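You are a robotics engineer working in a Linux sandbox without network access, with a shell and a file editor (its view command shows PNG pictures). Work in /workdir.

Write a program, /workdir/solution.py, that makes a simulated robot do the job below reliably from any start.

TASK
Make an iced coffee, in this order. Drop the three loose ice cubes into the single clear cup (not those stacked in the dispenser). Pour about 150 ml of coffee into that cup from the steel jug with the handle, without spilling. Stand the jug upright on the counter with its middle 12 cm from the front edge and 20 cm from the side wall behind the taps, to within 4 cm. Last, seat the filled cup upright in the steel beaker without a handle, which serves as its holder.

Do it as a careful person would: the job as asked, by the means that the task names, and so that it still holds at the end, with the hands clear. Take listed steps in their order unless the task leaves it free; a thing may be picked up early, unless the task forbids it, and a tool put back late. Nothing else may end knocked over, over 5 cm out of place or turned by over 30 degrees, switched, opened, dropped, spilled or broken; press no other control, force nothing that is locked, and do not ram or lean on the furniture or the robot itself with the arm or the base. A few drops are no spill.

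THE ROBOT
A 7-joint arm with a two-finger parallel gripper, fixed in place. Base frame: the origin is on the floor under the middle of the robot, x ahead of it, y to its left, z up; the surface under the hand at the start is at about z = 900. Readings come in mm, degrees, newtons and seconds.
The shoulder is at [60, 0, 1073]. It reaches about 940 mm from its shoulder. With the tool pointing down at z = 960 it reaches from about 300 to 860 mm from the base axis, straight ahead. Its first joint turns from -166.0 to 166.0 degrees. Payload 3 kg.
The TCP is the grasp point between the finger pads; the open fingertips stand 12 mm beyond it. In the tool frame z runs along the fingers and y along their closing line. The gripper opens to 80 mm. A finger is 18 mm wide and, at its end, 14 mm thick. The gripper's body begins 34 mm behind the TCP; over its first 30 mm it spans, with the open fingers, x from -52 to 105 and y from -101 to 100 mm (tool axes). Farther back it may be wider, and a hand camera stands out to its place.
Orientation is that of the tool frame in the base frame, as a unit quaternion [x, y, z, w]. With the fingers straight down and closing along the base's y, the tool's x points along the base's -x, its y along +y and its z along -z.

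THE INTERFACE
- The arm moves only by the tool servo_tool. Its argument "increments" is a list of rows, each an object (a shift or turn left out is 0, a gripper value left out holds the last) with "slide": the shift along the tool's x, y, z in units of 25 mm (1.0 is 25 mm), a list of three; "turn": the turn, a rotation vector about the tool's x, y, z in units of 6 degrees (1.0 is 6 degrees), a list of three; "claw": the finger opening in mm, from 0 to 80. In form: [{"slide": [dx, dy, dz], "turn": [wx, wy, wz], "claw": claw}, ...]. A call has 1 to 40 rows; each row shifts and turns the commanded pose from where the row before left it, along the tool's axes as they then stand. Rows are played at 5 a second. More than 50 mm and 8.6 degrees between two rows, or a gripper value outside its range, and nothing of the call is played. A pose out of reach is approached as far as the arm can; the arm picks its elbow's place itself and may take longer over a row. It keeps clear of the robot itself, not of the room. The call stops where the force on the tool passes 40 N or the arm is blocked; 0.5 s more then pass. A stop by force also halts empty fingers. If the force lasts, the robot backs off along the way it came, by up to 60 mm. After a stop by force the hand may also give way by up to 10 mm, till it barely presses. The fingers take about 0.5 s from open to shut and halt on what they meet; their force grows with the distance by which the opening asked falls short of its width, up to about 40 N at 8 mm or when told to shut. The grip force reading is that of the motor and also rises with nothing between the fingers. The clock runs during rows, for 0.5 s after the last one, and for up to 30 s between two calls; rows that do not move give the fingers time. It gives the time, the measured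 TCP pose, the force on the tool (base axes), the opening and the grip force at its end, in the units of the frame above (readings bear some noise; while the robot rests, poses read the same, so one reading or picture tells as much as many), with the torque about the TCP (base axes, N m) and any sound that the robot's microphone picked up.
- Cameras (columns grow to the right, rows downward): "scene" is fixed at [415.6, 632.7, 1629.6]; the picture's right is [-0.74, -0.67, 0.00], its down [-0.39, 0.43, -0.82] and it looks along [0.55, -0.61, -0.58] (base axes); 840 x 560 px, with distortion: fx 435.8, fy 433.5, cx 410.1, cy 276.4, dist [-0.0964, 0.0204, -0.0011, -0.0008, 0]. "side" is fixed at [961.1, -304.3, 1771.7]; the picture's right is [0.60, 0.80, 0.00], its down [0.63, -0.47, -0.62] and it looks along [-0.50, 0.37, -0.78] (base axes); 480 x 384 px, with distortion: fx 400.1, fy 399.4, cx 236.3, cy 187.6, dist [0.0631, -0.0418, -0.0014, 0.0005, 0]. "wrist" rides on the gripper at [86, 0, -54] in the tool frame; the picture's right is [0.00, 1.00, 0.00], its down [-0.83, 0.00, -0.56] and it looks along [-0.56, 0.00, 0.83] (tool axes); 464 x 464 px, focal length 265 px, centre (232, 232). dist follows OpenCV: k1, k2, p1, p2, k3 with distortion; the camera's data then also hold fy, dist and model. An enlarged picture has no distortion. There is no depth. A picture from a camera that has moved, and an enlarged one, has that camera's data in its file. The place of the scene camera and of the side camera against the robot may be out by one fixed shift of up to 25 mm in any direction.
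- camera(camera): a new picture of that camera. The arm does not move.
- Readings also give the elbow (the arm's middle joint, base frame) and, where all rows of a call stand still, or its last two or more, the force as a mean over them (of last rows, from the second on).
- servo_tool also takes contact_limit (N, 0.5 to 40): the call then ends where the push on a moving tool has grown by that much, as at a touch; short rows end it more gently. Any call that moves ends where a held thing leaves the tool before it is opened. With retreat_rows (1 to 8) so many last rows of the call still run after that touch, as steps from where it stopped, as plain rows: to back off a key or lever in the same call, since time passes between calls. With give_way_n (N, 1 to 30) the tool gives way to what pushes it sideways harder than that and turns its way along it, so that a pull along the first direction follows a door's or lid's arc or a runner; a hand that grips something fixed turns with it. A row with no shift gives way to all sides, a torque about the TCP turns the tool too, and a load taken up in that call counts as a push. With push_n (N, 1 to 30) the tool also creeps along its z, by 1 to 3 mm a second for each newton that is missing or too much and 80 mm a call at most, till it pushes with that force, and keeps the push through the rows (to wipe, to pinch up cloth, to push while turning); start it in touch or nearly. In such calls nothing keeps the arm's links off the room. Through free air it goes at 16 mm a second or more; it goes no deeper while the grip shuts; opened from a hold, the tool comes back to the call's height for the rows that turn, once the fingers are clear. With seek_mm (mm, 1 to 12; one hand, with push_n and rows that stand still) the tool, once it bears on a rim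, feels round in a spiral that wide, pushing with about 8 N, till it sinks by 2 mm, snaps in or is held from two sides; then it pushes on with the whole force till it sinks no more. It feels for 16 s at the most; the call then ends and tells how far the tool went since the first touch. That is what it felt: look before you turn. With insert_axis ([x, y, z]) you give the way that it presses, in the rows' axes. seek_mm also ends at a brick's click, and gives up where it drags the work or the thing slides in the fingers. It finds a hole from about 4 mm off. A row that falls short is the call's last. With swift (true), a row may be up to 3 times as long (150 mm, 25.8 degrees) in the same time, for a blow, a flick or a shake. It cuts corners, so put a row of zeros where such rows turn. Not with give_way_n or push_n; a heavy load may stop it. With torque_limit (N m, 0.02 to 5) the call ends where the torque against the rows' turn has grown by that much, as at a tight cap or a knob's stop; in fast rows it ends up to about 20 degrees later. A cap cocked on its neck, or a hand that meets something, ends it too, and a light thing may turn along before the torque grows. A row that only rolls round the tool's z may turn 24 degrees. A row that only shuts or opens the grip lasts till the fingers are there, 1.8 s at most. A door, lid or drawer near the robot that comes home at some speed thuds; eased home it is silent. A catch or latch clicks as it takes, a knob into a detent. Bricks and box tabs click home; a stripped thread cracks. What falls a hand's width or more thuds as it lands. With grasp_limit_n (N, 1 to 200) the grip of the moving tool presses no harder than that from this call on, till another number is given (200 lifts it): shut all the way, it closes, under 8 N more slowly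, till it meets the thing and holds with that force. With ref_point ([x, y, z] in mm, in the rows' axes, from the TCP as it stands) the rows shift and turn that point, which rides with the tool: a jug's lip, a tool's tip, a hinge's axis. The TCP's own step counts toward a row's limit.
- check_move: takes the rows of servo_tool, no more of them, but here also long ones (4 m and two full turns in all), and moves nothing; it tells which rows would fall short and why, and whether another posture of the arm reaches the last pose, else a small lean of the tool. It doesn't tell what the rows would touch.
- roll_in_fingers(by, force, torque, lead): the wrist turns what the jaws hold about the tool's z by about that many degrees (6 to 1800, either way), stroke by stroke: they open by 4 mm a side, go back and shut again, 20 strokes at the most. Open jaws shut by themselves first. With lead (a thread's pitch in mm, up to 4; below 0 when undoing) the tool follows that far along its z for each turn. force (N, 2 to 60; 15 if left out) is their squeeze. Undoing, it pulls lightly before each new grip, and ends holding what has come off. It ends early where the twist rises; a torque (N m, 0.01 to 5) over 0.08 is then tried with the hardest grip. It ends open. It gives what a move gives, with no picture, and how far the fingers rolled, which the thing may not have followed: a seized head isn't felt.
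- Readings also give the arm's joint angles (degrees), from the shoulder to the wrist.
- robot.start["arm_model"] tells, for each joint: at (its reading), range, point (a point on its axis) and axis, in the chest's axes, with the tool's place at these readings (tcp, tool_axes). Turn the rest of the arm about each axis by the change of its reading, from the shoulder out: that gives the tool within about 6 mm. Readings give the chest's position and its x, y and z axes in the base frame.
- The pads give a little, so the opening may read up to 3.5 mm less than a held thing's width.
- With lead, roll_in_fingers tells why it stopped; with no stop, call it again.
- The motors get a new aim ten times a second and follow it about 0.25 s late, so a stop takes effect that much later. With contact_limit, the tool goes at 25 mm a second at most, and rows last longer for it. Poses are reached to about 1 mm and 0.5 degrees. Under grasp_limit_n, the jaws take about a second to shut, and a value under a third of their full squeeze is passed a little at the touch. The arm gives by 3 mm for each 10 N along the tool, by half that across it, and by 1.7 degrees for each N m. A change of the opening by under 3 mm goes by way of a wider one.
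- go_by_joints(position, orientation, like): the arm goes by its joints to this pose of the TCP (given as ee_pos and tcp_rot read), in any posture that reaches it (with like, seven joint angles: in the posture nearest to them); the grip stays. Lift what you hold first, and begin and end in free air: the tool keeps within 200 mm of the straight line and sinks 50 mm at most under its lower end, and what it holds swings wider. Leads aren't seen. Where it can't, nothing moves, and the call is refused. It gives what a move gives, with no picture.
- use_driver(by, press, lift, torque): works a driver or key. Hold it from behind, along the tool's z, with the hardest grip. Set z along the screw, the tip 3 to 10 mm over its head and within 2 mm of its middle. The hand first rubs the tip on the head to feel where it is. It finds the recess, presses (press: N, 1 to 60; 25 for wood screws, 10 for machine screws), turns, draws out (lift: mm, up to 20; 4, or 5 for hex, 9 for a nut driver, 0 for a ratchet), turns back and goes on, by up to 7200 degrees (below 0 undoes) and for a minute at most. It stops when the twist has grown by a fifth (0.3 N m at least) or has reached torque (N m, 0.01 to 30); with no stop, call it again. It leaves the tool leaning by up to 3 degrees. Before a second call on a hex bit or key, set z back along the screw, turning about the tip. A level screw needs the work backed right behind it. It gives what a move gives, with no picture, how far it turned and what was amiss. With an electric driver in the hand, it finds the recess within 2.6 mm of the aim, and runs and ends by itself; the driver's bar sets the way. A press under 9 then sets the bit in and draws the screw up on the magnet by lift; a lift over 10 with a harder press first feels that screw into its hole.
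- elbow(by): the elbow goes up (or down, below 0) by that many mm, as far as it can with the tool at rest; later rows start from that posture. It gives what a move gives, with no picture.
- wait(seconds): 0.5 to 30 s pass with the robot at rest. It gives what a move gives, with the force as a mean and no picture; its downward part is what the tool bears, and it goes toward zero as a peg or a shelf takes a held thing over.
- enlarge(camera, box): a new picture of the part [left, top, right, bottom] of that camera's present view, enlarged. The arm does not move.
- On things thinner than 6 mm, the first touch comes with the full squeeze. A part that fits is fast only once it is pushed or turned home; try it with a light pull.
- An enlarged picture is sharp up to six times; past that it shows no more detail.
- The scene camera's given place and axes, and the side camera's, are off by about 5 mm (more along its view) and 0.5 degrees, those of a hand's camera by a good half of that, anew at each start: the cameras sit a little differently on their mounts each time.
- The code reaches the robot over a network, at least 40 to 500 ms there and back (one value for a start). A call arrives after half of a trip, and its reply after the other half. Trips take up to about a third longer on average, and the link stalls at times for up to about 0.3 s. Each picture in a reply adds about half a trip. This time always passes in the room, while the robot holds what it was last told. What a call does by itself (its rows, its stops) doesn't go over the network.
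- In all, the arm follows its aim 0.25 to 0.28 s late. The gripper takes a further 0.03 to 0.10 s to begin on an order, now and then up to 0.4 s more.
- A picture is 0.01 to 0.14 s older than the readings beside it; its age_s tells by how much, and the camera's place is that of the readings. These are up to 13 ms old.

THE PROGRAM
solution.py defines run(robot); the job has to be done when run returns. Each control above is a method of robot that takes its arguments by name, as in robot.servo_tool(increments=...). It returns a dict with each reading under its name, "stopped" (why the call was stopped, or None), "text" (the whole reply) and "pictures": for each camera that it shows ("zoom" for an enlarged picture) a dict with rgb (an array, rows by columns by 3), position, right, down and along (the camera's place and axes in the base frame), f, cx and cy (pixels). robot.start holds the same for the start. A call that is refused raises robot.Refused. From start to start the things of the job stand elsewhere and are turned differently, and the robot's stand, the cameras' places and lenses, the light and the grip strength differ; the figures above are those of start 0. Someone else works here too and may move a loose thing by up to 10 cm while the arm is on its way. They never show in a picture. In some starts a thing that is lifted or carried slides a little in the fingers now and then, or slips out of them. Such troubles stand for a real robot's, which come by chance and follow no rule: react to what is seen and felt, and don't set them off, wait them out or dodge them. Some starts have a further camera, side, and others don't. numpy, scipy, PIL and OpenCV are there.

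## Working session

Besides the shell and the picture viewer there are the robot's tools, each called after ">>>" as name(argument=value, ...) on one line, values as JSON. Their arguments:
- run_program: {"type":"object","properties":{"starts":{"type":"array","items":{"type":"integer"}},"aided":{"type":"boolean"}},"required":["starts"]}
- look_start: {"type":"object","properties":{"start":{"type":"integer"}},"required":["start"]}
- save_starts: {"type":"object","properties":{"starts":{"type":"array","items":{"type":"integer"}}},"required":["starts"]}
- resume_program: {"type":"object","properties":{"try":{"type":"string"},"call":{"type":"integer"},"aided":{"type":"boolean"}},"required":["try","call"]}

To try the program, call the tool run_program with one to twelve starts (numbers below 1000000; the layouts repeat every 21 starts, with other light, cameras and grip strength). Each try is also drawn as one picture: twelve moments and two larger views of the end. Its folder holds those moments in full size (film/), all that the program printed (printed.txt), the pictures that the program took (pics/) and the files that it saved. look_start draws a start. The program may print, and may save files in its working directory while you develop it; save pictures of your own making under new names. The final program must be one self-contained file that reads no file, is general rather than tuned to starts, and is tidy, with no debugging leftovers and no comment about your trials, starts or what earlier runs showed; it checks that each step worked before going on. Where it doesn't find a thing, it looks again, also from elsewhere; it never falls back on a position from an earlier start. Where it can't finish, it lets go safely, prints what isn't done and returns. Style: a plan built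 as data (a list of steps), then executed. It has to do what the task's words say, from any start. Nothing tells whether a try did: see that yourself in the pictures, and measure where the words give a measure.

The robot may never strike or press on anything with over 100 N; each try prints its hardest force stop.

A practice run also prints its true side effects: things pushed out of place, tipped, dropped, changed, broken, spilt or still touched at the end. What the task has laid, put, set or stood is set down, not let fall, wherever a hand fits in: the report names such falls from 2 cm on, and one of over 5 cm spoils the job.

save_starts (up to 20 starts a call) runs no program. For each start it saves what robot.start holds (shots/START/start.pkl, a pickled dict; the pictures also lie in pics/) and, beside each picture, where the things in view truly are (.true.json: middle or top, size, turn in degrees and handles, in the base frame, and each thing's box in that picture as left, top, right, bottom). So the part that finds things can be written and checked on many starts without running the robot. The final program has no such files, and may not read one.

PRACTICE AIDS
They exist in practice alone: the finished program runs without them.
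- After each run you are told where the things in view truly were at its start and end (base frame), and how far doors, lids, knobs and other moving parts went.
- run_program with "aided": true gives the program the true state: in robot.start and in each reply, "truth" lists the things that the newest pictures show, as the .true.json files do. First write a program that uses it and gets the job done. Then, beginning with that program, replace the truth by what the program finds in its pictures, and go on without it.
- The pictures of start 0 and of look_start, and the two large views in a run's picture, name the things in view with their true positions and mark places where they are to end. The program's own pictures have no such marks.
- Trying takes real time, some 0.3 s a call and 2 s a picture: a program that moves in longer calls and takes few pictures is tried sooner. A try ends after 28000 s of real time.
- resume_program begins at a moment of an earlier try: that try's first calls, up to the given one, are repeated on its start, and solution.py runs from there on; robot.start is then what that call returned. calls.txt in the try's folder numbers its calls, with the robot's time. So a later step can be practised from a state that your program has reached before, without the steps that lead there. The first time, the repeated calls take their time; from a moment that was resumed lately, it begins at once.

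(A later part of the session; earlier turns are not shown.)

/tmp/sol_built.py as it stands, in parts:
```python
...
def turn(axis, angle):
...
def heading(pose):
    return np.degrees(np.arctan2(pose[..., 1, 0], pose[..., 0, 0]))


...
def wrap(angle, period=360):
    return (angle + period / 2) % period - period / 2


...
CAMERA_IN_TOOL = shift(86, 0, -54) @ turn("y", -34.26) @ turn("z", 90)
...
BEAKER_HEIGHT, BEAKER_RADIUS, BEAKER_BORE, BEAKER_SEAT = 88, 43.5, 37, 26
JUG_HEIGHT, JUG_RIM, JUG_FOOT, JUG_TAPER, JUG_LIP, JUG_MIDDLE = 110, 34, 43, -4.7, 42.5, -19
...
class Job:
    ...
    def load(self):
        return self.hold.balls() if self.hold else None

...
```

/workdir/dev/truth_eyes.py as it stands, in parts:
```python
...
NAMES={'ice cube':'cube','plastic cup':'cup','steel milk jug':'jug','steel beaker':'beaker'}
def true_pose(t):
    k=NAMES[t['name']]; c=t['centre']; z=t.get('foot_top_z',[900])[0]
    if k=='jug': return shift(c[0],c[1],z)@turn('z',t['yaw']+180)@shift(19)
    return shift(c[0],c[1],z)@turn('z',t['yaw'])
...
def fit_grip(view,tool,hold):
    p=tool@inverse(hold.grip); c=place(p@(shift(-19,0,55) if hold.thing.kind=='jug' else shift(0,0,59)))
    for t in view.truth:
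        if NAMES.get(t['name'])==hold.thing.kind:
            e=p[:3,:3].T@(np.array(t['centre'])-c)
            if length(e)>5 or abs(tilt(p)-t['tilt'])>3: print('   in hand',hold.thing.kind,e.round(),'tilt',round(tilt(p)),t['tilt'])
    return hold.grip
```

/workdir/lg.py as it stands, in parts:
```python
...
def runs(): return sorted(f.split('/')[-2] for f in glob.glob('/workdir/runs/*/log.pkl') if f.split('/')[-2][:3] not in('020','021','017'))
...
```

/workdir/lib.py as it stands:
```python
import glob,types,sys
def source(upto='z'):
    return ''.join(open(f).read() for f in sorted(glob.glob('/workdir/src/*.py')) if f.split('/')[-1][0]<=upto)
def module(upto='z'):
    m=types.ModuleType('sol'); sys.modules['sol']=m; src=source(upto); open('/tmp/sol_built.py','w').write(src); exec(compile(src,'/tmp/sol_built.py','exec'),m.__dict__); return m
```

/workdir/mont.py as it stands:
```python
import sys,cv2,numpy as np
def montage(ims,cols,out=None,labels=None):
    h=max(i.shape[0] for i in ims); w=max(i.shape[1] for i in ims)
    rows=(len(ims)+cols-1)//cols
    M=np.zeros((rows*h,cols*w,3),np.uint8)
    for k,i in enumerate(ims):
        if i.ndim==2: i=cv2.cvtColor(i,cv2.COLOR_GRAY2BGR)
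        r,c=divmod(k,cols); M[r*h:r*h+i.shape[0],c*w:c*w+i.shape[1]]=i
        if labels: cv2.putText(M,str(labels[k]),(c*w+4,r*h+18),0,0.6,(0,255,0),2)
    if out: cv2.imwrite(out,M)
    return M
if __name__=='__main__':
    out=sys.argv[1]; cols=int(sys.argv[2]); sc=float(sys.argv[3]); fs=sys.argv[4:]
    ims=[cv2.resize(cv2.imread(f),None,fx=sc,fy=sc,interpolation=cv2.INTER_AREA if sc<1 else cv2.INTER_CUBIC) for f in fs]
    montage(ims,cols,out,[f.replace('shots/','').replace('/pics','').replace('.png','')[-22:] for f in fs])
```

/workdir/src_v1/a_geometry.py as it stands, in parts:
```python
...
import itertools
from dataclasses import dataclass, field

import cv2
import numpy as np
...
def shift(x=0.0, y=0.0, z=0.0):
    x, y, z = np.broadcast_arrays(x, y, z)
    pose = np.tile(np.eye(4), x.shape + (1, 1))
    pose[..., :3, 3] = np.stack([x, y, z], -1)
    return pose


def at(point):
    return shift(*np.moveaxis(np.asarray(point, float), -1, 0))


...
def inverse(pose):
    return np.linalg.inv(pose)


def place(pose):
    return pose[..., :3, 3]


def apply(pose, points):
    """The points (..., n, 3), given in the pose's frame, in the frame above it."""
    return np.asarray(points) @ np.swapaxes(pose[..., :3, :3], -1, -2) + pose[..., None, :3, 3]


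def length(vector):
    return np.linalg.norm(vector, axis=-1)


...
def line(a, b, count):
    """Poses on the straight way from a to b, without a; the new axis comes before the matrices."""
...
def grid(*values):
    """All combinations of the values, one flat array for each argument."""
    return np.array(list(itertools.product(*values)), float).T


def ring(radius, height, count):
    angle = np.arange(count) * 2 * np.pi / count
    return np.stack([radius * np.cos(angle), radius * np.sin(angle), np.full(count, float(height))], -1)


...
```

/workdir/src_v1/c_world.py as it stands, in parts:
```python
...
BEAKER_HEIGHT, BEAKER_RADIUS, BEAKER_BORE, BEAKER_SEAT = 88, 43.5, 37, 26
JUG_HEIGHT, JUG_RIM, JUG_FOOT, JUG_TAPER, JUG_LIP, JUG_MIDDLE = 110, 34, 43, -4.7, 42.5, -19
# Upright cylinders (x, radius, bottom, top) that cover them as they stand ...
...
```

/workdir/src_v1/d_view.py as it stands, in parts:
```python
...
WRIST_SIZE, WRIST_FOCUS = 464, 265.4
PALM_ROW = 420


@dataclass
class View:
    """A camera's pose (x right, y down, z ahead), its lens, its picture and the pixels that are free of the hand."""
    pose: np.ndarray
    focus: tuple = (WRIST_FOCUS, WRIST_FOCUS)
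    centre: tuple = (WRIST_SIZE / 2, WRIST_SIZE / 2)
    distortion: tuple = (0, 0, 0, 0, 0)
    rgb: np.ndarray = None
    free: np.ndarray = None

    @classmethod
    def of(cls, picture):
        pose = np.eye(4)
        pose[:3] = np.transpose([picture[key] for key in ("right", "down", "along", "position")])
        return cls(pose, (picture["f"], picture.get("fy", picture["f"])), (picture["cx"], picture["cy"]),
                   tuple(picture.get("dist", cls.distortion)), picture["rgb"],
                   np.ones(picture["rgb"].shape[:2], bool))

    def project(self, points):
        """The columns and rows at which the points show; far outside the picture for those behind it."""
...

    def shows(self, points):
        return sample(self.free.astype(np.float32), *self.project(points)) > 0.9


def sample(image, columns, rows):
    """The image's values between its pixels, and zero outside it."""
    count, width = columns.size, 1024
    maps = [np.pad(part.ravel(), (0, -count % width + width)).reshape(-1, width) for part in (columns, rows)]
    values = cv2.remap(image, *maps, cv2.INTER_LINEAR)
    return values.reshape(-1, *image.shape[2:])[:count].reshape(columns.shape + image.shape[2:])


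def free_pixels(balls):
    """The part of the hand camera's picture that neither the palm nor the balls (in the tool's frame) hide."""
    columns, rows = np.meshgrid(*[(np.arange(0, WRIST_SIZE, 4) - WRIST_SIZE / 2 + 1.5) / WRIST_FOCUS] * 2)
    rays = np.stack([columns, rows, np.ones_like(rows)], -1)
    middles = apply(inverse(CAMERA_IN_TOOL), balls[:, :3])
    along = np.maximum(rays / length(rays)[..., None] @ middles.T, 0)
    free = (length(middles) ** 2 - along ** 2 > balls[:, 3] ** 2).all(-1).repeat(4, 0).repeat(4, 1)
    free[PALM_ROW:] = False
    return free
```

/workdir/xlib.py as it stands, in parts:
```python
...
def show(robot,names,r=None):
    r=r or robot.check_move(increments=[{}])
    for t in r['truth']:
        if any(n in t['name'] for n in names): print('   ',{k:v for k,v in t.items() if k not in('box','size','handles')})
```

View /workdir/v/m.png

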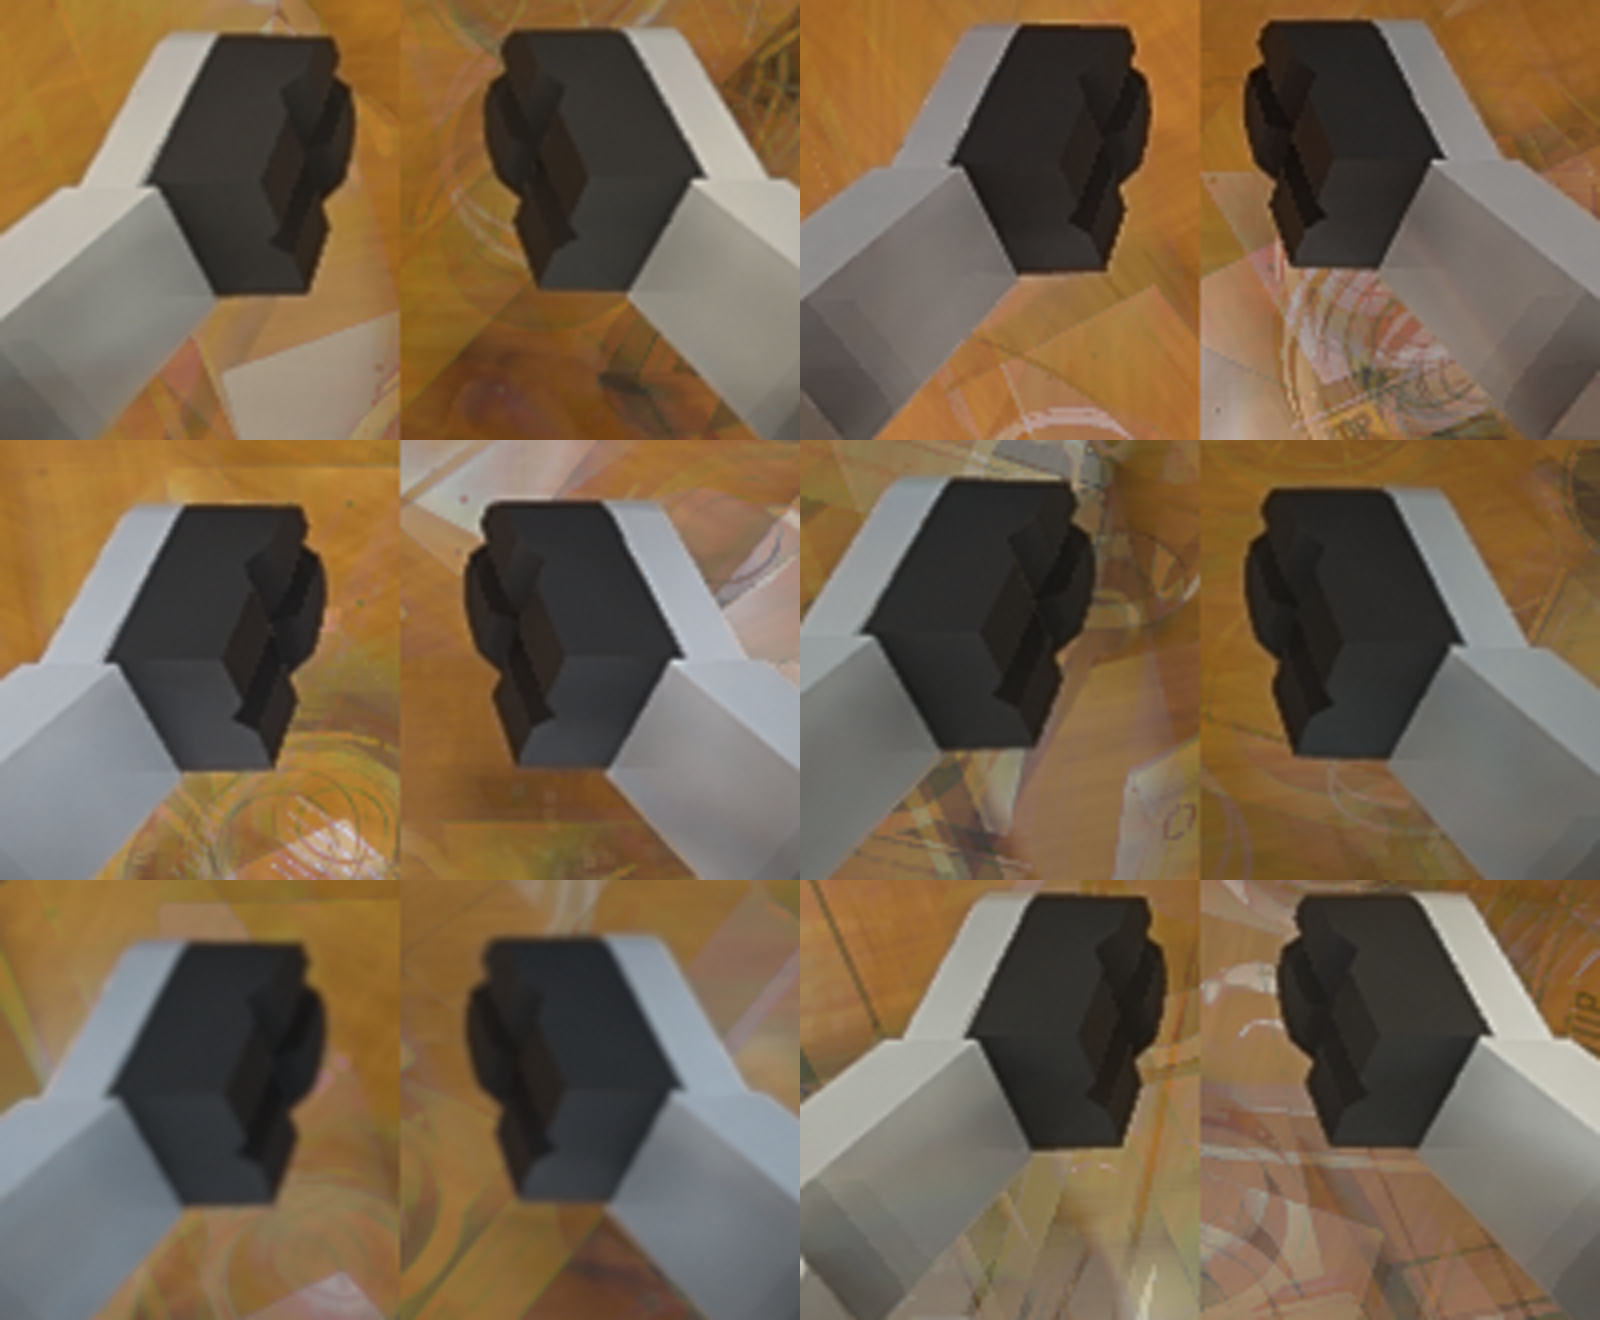

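```bash
cd /workdir; cat > src/e_sight.py <<'E'


# ---------------------------------------------------------------- matching shapes to pictures

@dataclass
class Shape:
    """What a thing looks like: short pieces of its edges (n, 2, 3), and patches (map's name, weight, points)."""
    edges: np.ndarray
    patches: tuple = ()


def edges_along(*lines, spacing):
    """Short pieces, evenly spread, of the lines through the given corners."""
    pieces = []
    for corners in map(np.array, lines):
        marks = np.concatenate([[0], np.cumsum(length(np.diff(corners, axis=0)))])
        count = max(round(marks[-1] / spacing), 1)
        ends = (np.arange(count)[:, None] + 0.5) * marks[-1] / count + (0, 0.3)
        pieces.append(np.stack([np.interp(ends, marks, values) for values in corners.T], -1))
    return np.concatenate(pieces)


def circle(radius, height, middle=(0, 0)):
    points = ring(radius, height, 120) + (*middle, 0)
    return np.concatenate([points, points[:1]])


def agreement(views, shape, poses, blur):
    """How well the views show the shape at each pose, up to about 1. blur is in mm."""
    chunks = np.array_split(poses, 1 + len(poses) * len(shape.edges) // 200000)
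    if len(chunks) > 1:
        return np.concatenate([agreement(views, shape, chunk, blur) for chunk in chunks])
    ends = [apply(poses, shape.edges[:, k]) for k in (0, 1)]
    sums = np.zeros((1 + len(shape.patches), 2, len(poses)))
    for view in views:
        (columns, rows), (next_columns, next_rows) = view.project(ends[0]), view.project(ends[1])
        distance = np.median(length(ends[0][:, 0] - place(view.pose)))
        even, odd, free = np.moveaxis(sample(view.edge_map(blur * view.focus[0] / distance), columns, rows), -1, 0)
        x, y = next_columns - columns, next_rows - rows
        sums[0] += ((even * (y * y - x * x) - odd * 2 * x * y) / (x * x + y * y + 1e-9)).mean(-1), free.mean(-1)
        for total, (name, _, points) in zip(sums[1:], shape.patches):
            total += sample(view.maps[name], *view.project(apply(poses, points))).mean(-2).T
    weights = [1] + [weight for _, weight, _ in shape.patches]
    return weights @ (sums[:, 0] / np.maximum(sums[:, 1], 0.3 * len(views)))


def peak(score, reach, step, rounds=3):
    """Where within ±reach score(*values) is highest, and how high: on a grid first, then ever finer."""
    tried = grid(*[np.arange(-r, r + s / 2, s) for r, s in zip(reach, step)])
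    for level in np.arange(2 * rounds + 1) // 2:
        scores = score(*tried)
        best = tried[:, scores.argmax()]
        tried = best[:, None] + grid(*[(-s, 0, s) for s in np.divide(step, 2 ** (level + 1))])
    return best, scores.max()
E
python3 - <<'E'
s=open('/workdir/src/d_view.py').read()
s=s.replace('''    def shows(self, points):
        return sample(self.free.astype(np.float32), *self.project(points)) > 0.9
''','''    def shows(self, points):
        return sample(self.free.astype(np.float32), *self.project(points)) > 0.9

    def with_free(self, *images):
        return np.dstack([*images, np.ones(self.free.shape)]).astype(np.float32) * self.free[..., None]

    @cached_property
    def tones(self):
        """How pale each pixel is (wood 0, grey about 1), and the logarithm of its brightness against the wood's."""
        red, green, blue = np.moveaxis(cv2.GaussianBlur(self.rgb.astype(np.float32), (0, 0), 0.6), -1, 0) + 10
        ratio, light = blue / red, np.log(red + green + blue)
        wood = (green < 0.85 * red) & (ratio < 0.55)
        usual, lit = (np.median(ratio[wood]), np.median(light[wood])) if wood.mean() > 0.02 else (0.3, np.median(light))
        return np.clip((ratio - usual) / (0.95 - usual), -0.1, 1), light - lit

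    @cached_property
    def maps(self):
        pale, light = self.tones
        return {"wood": self.with_free(np.clip(1.5 - 4 * pale, 0, 1)),
                "pale": self.with_free(np.clip(pale, 0, 0.5) * 2),
                "dark": self.with_free(np.clip(-light - 0.5, 0, 1))}

    def edge_map(self, blur):
        """The direction across the edges (as cosine and sine of twice its angle), weaker where they are faint."""
        blur = np.clip(round(2 * blur) / 2, 1, 12)
        if blur not in self.edge_maps:
            even = odd = power = 0
            for tone, weight in zip(self.tones, (1, 0.5)):
                y, x = np.gradient(weight * tone)
                even, odd, power = even + x * x - y * y, odd + 2 * x * y, power + x * x + y * y
            even, odd = [cv2.GaussianBlur(part, (0, 0), blur) for part in (even, odd)]
            around = cv2.GaussianBlur(power, (0, 0), 2 * blur) + cv2.GaussianBlur(power, (0, 0), blur) + FAINT / blur
            self.edge_maps[blur] = self.with_free(1.6 * even / around, 1.6 * odd / around)
        return self.edge_maps[blur]
''').replace('''    free: np.ndarray = None
''','''    free: np.ndarray = None
    edge_maps: dict = field(default_factory=dict)
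''').replace("PALM_ROW = 420\n","PALM_ROW = 420\nFAINT = 0.002  # the power of an edge that counts half\n")
open('/workdir/src/d_view.py','w').write(s)
s=open('/workdir/src/a_geometry.py').read()
s=s.replace("from dataclasses import dataclass, field\n","from dataclasses import dataclass, field\nfrom functools import cached_property\n")
open('/workdir/src/a_geometry.py','w').write(s)
E
cat > b1.py <<'E'
import lib,pickle,numpy as np
from scipy.optimize import minimize
m=lib.module(); globals().update({k:v for k,v in vars(m).items() if k[0]!='_'}); np.set_printoptions(precision=2,suppress=True,linewidth=200)
V=[]
for i in range(40):
    s=pickle.load(open(f'shots/{i}/start.pkl','rb')); v=View.of(s['pictures']['wrist']); v.pose=CAMERA_IN_TOOL; V.append(v)
def pads(x0,x1,z0,z1,yo,yb):
    return Shape(edges_along(*[[(x0,s*42,z0),(x0,s*yo,z0),(x0,s*yo,z1),(x0,s*yb,z1),(x1,s*yb,z1),(x1,s*43,z1)][k:k+2] for s in (-1,1) for k in (0,1,3,4)],spacing=1.5))
p=np.array([9,-9,10,-9,50,49.])
for it in range(4):
    sh=pads(*p); R=[peak(lambda x,y,z:agreement([v],sh,shift(x,y,z),0.4),(7,7,9),(1,1,1.5)) for v in V]
    O=np.array([r[0] for r in R]); S=np.array([r[1] for r in R]); print(p,'mean',O.mean(0),'sd',O.std(0),'score',S.min().round(2),S.mean().round(2))
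    O=O-O.mean(0)*(1,0,1) if it else O
    f=lambda p:-np.mean([agreement([v],pads(*p),at(o)[None],0.5)[0] for v,o in zip(V[::2],O[::2])])
    p=minimize(f,p,method='Powell',options=dict(xtol=.05,maxfev=300),bounds=[(a-3,a+3) for a in p]).x
print(O[:12].T,np.sort(S)[:8])
E
python3 b1.py
```

```text
[ 9. -9. 10. -9. 50. 49.] mean [-1.54 -0.15  5.01] sd [2.33 1.83 3.05] score 0.41 0.61
[ 7.58 -8.95  7.01 -8.74 50.87 49.27] mean [-1.54 -0.15  4.97] sd [2.37 1.85 3.04] score 0.6 0.79
[ 8.6  -6.34  9.82 -5.9  49.22 47.18] mean [-0.57 -0.61  0.38] sd [2.79 1.82 3.36] score 0.62 0.81
[ 8.9  -8.32  9.48 -4.91 48.66 47.74] mean [-0.08 -0.55  0.07] sd [2.68 1.71 3.37] score 0.77 0.84
[[-3.55 -1.8   0.95 -0.3   3.08  0.08 -0.17  1.95 -5.67  4.83  2.95 -2.8 ]
 [-0.38 -0.62 -1.38  1.88  3.38  1.75 -0.38 -3.    1.12  2.75 -2.12 -1.25]
 [ 4.62 -1.57 -1.75  0.87 -1.19 -2.88 -1.38 -1.19  4.25 -7.57 -0.63  0.5 ]] [0.77 0.77 0.78 0.79 0.79 0.8  0.8  0.8 ]
```

```bash
cd /workdir; cat >> src/e_sight.py <<'E'


# ---------------------------------------------------------------- the hand camera's mount

def fit_mount(views, opening):
    """How the hand camera sits against its given pose, from where the open finger pads show."""
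    corners = np.array([(8.9, 2, 9.5), (8.9, 8.7, 9.5), (8.9, 8.7, -4.9),
                        (8.9, 7.7, -4.9), (-8.3, 7.7, -4.9), (-8.3, 3, -4.9)]) + (0, opening / 2, 0)
    pads = Shape(edges_along(*[corners[k:k + 3] * (1, side, 1) for k in (0, 3) for side in (-1, 1)], spacing=1.5))
    views = [replace(view, pose=CAMERA_IN_TOOL, free=np.ones_like(view.free), edge_maps={}) for view in views]
    offset, score = peak(lambda *offset: agreement(views, pads, shift(*offset), 0.4), (9, 7, 11), (1, 1, 1))
    return inverse(CAMERA_IN_TOOL) @ at(-offset) @ CAMERA_IN_TOOL if score > 0.5 else np.eye(4)
E
sed -i 's/from dataclasses import dataclass, field/from dataclasses import dataclass, field, replace/' src/a_geometry.py
cat > ds.py <<'E'
import lib,lg,pickle,os,numpy as np
m=lib.module(); globals().update({k:v for k,v in vars(m).items() if k[0]!='_'}); np.set_printoptions(precision=2,suppress=True,linewidth=200)
exec(open('dev/truth_eyes.py').read().split('STATE={}')[0])
try: MOUNTS=pickle.load(open('/workdir/mounts.pkl','rb'))
except: MOUNTS={}
def run_data(d):
    L=lg.load(d)
    if d not in MOUNTS:
        MOUNTS[d]=fit_mount([lg.view(m,e) for e in L['log'][:3]],L['log'][0]['opening']); pickle.dump(MOUNTS,open('/workdir/mounts.pkl','wb'))
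    L['mount']=MOUNTS[d]; return L
def view_of(L,e):
    v=lg.view(m,e); v.pose=v.pose@L['mount']; return v
H={'cube':19,'cup':118,'jug':110,'beaker':88}
def cases(kind,near=260,runs=None,share=0.8):
    for d in runs or lg.runs():
        L=run_data(d)
        for i,e in enumerate(L['log']):
            for t in e['truth']:
                if NAMES[t['name']]==kind and t['foot_top_z'][0]<901.5 and t['tilt']<3 and e['held']!=kind:
                    p=true_pose(t); top=p@shift(z=H[kind])
                    if length(place(top)-place(e['pose']))<near:
                        v=view_of(L,e)
                        if v.shows(apply(top,ring(40 if kind!='cube' else 12,0,24))).mean()>=share: yield (d,i,e['who'][0]),v,p
E
cat > b2.py <<'E'
from ds import *
import mont
ims=[]
def meanimg(kind,z,half,s,n=40):
    a=np.arange(-half,half,1/s); X,Y=np.meshgrid(a,-a); acc=0; w=0
    for k,(tag,v,p) in enumerate(cases(kind)):
        P=apply(p,np.stack([X,Y,X*0+z],-1).reshape(-1,3)).reshape(X.shape+(3,)); q=sample(v.with_free(v.rgb),*v.project(P)); acc=acc+q
        if k>=n: break
    im=(acc[...,:3]/np.maximum(acc[...,3:],1e-3)).astype(np.uint8)[...,::-1].copy()
    for t in range(-half//10*10,half,10): c=int((t+half)*s); cv2.line(im,(c,0),(c,6+6*(t==0)),(0,255,0)); cv2.line(im,(0,c),(6+6*(t==0),c),(0,255,0))
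    return im
ims=[meanimg('jug',110,90,2.5),meanimg('jug',92,90,2.5),meanimg('beaker',88,56,4),meanimg('cup',116.5,56,4),meanimg('cup',2,56,4),meanimg('cube',19,22,10),meanimg('cube',10,22,10),meanimg('jug',55,90,2.5)]
mont.montage(ims,4,'v/m.png',['jug110','jug92','beaker88','cup116','cup2','cube19','cube10','jug55'])
E
python3 b2.py
```

```text
(no output)
```

View /workdir/v/m.png

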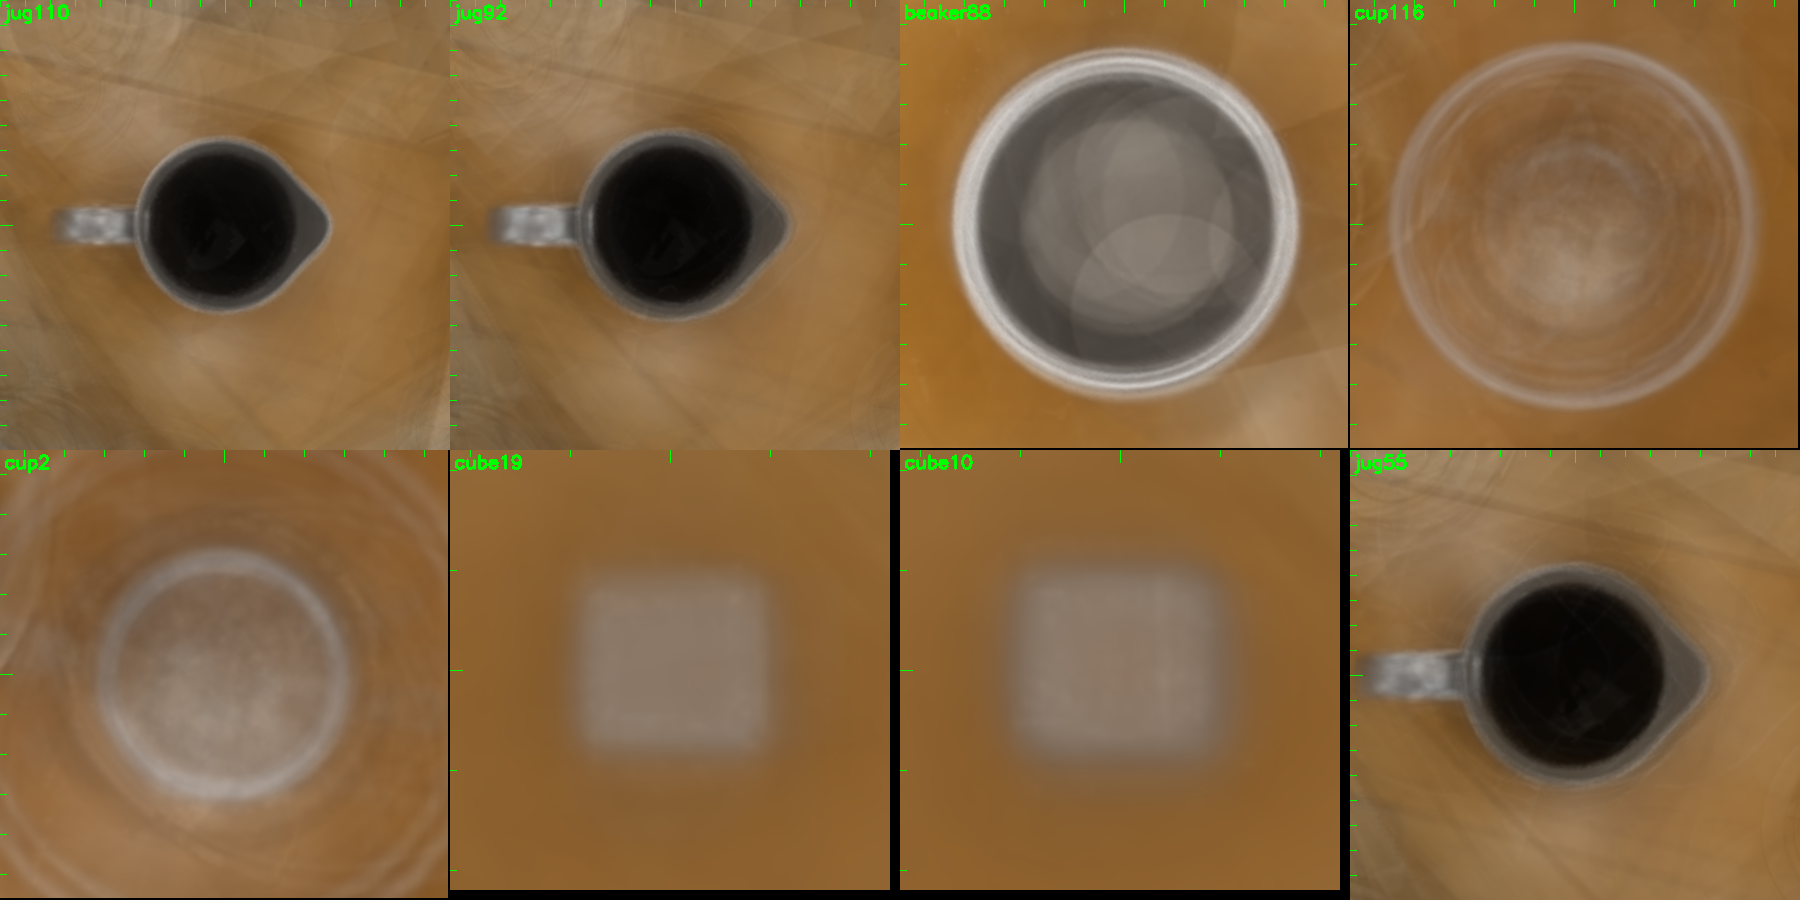

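```bash
cd /workdir; sed -i 's/JUG_HEIGHT, JUG_RIM, JUG_FOOT, JUG_TAPER, JUG_LIP, JUG_MIDDLE = 110, 34, 43, -4.7, 42.5, -19/JUG_HEIGHT, JUG_RIM, JUG_FOOT, JUG_TAPER, JUG_LIP, JUG_MIDDLE = 110, 34, 43, -4.7, 43.5, -18/' src/c_world.py; sed -i 's/@shift(19)/@shift(18)/; s/shift(-19,0,55)/shift(-18,0,55)/' dev/truth_eyes.py; sed -i 's/-19 if/-18 if/' fake.py
cat > b3.py <<'E'
from ds import *
from scipy.optimize import minimize
def jug(r,lip,w,z,dz,x0,hw,a,b,cx,cz):
    t=np.linspace(-np.pi,np.pi,181); s=np.exp(-(np.degrees(t)/w)**2); R=r+(lip-r)*s
    rim=np.stack([R*np.cos(t)+x0,R*np.sin(t),z+dz*s],-1); u=np.radians(np.linspace(70,170,12))
    return Shape(edges_along(rim,*[np.stack([cx+a*np.cos(u),u*0+y,cz+b*np.sin(u)],-1) for y in(-hw,hw)],spacing=4))
def cup(r1,z1,r2,z2,r3,z3): return Shape(edges_along(circle(r1,z1),circle(r2,z2),circle(r3,z3),spacing=7))
def beaker(r1,z1,r2,z2): return Shape(edges_along(circle(r1,z1),circle(r2,z2),spacing=7))
def cube(a,b,z0,z1):
    sq=np.array([(a,b),(-a,b),(-a,-b),(a,-b),(a,b)])
    return Shape(edges_along(*[np.c_[sq,np.full(5,z)] for z in(z0,z1)],*[[(*c,z0),(*c,z1)] for c in sq[:4]],spacing=4))
for kind,f,p in (('jug',jug,[34.3,43.5,22,109.5,0,0,7,25,27,-54,70]),('cup',cup,[43.5,116.5,40.7,106,28,2]),('beaker',beaker,[43,87,37.5,87]),('cube',cube,[9.5,9.3,1,18])):
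    C=list(cases(kind,330,share=.6)); C=C[::max(1,len(C)//60)]
    sc=lambda p:-np.mean([agreement([v],sh,q[None],0.8)[0] for sh in [f(*p)] for _,v,q in C])
    r=minimize(sc,p,method='Powell',options=dict(xtol=.05,maxfev=700),bounds=[(a-4,a+4) for a in p]); print(kind,len(C),sc(p).round(3),r.fun.round(3),r.x)
E
python3 b3.py
```

```text
jug 83 -0.632 -0.669 [ 34.64  43.55  19.05 109.14  -0.6    0.1    7.89  21.56  23.46 -51.78  72.74]
cup 75 -0.617 -0.667 [ 45.11 116.41  41.55 105.31  31.38   5.98]
beaker 104 -0.669 -0.703 [43.77 86.38 37.21 85.14]
cube 73 -0.306 -0.368 [10.32  9.42  2.27 15.58]
```

```bash
cd /workdir; cat >> src/e_sight.py <<'E'


# ---------------------------------------------------------------- the loose things

def disc(radius, height):
    return np.concatenate([ring(radius, height, 10), ring(radius / 2, height, 5)])


def jug_rim():
    angle = np.linspace(-np.pi, np.pi, 181)
    radius = 34.6 + (JUG_LIP - 34.6) * np.exp(-(np.degrees(angle) / 19) ** 2)
    return np.stack([radius * np.cos(angle), radius * np.sin(angle), np.full(181, JUG_HEIGHT - 0.8)], -1)


def jug_shape():
    angle = np.radians(np.linspace(70, 170, 12))
    sides = [np.stack([22 * np.cos(angle) - 51.5, np.full(12, y), 24 * np.sin(angle) + 73], -1) for y in (-7.8, 7.8)]
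    return Shape(edges_along(jug_rim(), *sides, spacing=5),
                 (("wood", -0.5, disc(27, JUG_HEIGHT)), ("dark", 0.2, disc(27, JUG_HEIGHT)),
                  ("pale", 0.15, np.array([(38, 0, 108), (-45, 0, 96), (-55, 0, 96), (-65, 0, 91)]))))


def cube_shape():
    square = np.array([(1, 1), (-1, 1), (-1, -1), (1, -1), (1, 1)]) * 9.8
    lines = [np.column_stack([square, np.full(5, z)]) for z in (2, 16)] + [[(*c, 2), (*c, 16)] for c in square[:4]]
    return Shape(edges_along(*lines, spacing=4.5),
                 (("pale", 0.6, grid((-7, 0, 7), (-7, 0, 7), (4, 14)).T), ("pale", -0.6, ring(23, 9, 16))))


SHAPES = {
    "cube": cube_shape(),
    "jug": jug_shape(),
    "cup": Shape(edges_along(circle(44.8, 116.4), circle(41.3, 105.3), circle(30.5, 4), spacing=9)),
    "beaker": Shape(edges_along(circle(43.8, 86.4), circle(37.2, 85.2), spacing=9),
                    (("wood", -0.5, disc(33, BEAKER_HEIGHT)), ("dark", -0.2, ring(40.5, 86, 16)))),
}
# For each kind: how far its turn is searched, and the agreement that shows it to be there.
TURNS = {"cube": 45, "jug": 24, "cup": 0, "beaker": 0}
ENOUGH = {"cube": 0.4, "jug": 0.4, "cup": 0.35, "beaker": 0.35}


def fit_near(views, kind, pose, reach, turns):
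    """The pose near this one at which a standing thing agrees best with the views, and that agreement."""
    for blur, step, rounds in ((2, (3, 3, 9), 1), (1, (1, 1, 3), 2)):
        def moved(x, y, angle):
            return pose @ shift(x, y) @ turn("z", angle)

        best, score = peak(lambda *move: agreement(views, SHAPES[kind], moved(*move), blur),
                           (reach, reach, turns), step if turns else (*step[:2], 1e-3), rounds)
        pose, reach, turns = moved(*best), 2, min(turns, 6)
    return pose, score
E
cat > b4.py <<'E'
from ds import *
import sys,time
rng=np.random.default_rng(0)
for kind in sys.argv[1:]:
    R=[];N=[];tags=[];t0=time.time()
    for tag,v,p in cases(kind,290,share=.3):
        q,s=fit_near([v],kind,shift(*rng.uniform(-8,8,2))@p@turn('z',rng.uniform(-10,10)),15,TURNS[kind])
        R.append((length(place(q)-place(p)),abs(wrap(heading(q)-heading(p),90 if kind=='cube' else 360))*(TURNS[kind]>0),s)); tags.append(tag)
        for _ in range(2):
            g=p@turn('z',rng.uniform(0,360))@shift(rng.uniform(40,100)); g[:3,:3]=p[:3,:3]
            if v.shows(apply(g,ring(40 if kind!='cube' else 10,H[kind],24))).mean()>.3:
                q,s=fit_near([v],kind,g,15,TURNS[kind]); N.append((s,tag))
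    R=np.array(R); print(kind,len(R),'err',np.percentile(R[:,0],[50,90,99,100]),'yaw',np.percentile(R[:,1],[50,90,99,100]),'score',np.percentile(R[:,2],[0,1,5,50]),'neg',np.percentile([n[0] for n in N],[50,90,99,100]),'t',round((time.time()-t0)/len(R)/3,2))
    print('  worst',[(tags[k],R[k].round(2).tolist()) for k in set(np.argsort(-R[:,0]-R[:,1]/4)[:3])|set(np.argsort(R[:,2])[:3])]); print('  neg',[(round(float(a),2),b) for a,b in sorted(N)[-3:]])
E
export OMP_NUM_THREADS=1; (python3 b4.py cube beaker > /tmp/f0.txt 2>&1 & python3 b4.py jug cup > /tmp/f1.txt 2>&1; wait); cat /tmp/f0.txt /tmp/f1.txt
```

```text
cube 144 err [1.3  2.48 6.34 8.28] yaw [ 2.16  8.81 24.75 38.17] score [0.3  0.37 0.61 0.89] neg [0.27 0.58 1.02 1.24] t 0.02
  worst [(('025_start1', 14, 'expect'), [1.59, 26.45, 0.84]), (('025_start5', 13, 'expect'), [3.58, 17.71, 0.35]), (('025_start7', 20, 'expect'), [7.4, 38.17, 0.42]), (('025_start5', 18, 'look_at'), [1.7, 6.07, 0.4]), (('025_start5', 6, 'look_at'), [2.31, 3.29, 0.3]), (('025_start9', 20, 'expect'), [8.28, 12.97, 0.67])]
  neg [(1.03, ('019_start14', 10, 'look_at')), (1.05, ('025_start1', 13, 'expect')), (1.24, ('025_start1', 6, 'look_at'))]
beaker 79 err [ 1.42  2.13 11.24 21.8 ] yaw [0. 0. 0. 0.] score [0.21 0.23 0.49 0.86] neg [-0.13  0.14  0.42  0.65] t 0.02
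  worst [(('025_start12', 35, 'measure_hold'), [7.04, 0.0, 0.72]), (('025_start2', 43, 'measure_hold'), [1.29, 0.0, 0.23]), (('019_start17', 25, 'look_at'), [8.26, 0.0, 0.25]), (('025_start5', 39, 'measure_hold'), [21.8, 0.0, 0.21])]
  neg [(0.39, ('025_start5', 38, 'look_at')), (0.44, ('025_start5', 41, 'look_at')), (0.65, ('025_start7', 43, 'look_at'))]
jug 69 err [1.29 2.19 4.07 4.11] yaw [0.46 1.42 3.41 4.9 ] score [0.73 0.78 0.85 1.08] neg [0.17 0.42 0.48 0.54] t 0.02
  worst [(('025_start9', 35, 'expect'), [1.36, 0.5, 0.81]), (('025_start5', 19, 'expect'), [1.83, 2.22, 0.73]), (('019_start0', 9, 'expect'), [4.11, 2.71, 0.89]), (('019_start0', 13, 'expect'), [3.83, 1.42, 0.89]), (('019_start0', 17, 'expect'), [4.05, 1.46, 0.9]), (('019_start0', 21, 'look_at'), [2.19, 1.06, 0.8])]
  neg [(0.47, ('019_start1', 22, 'look_at')), (0.48, ('019_start0', 6, 'look_at')), (0.54, ('019_start0', 17, 'expect'))]
cup 215 err [1.79 2.86 3.68 4.06] yaw [0. 0. 0. 0.] score [0.29 0.45 0.56 0.71] neg [0.1  0.19 0.32 0.41] t 0.01
  worst [(('019_start12', 55, 'look_at'), [4.06, 0.0, 0.6]), (('019_start0', 22, 'look_at'), [3.71, 0.0, 0.62]), (('019_start12', 62, 'look_at'), [3.68, 0.0, 0.67]), (('025_start7', 29, 'look_at'), [1.15, 0.0, 0.45]), (('019_start17', 31, 'look_at'), [2.58, 0.0, 0.4]), (('019_start17', 32, 'look_at'), [1.36, 0.0, 0.29])]
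  neg [(0.38, ('019_start0', 16, 'look_at')), (0.38, ('019_start0', 16, 'look_at')), (0.41, ('019_start0', 12, 'look_at'))]
```

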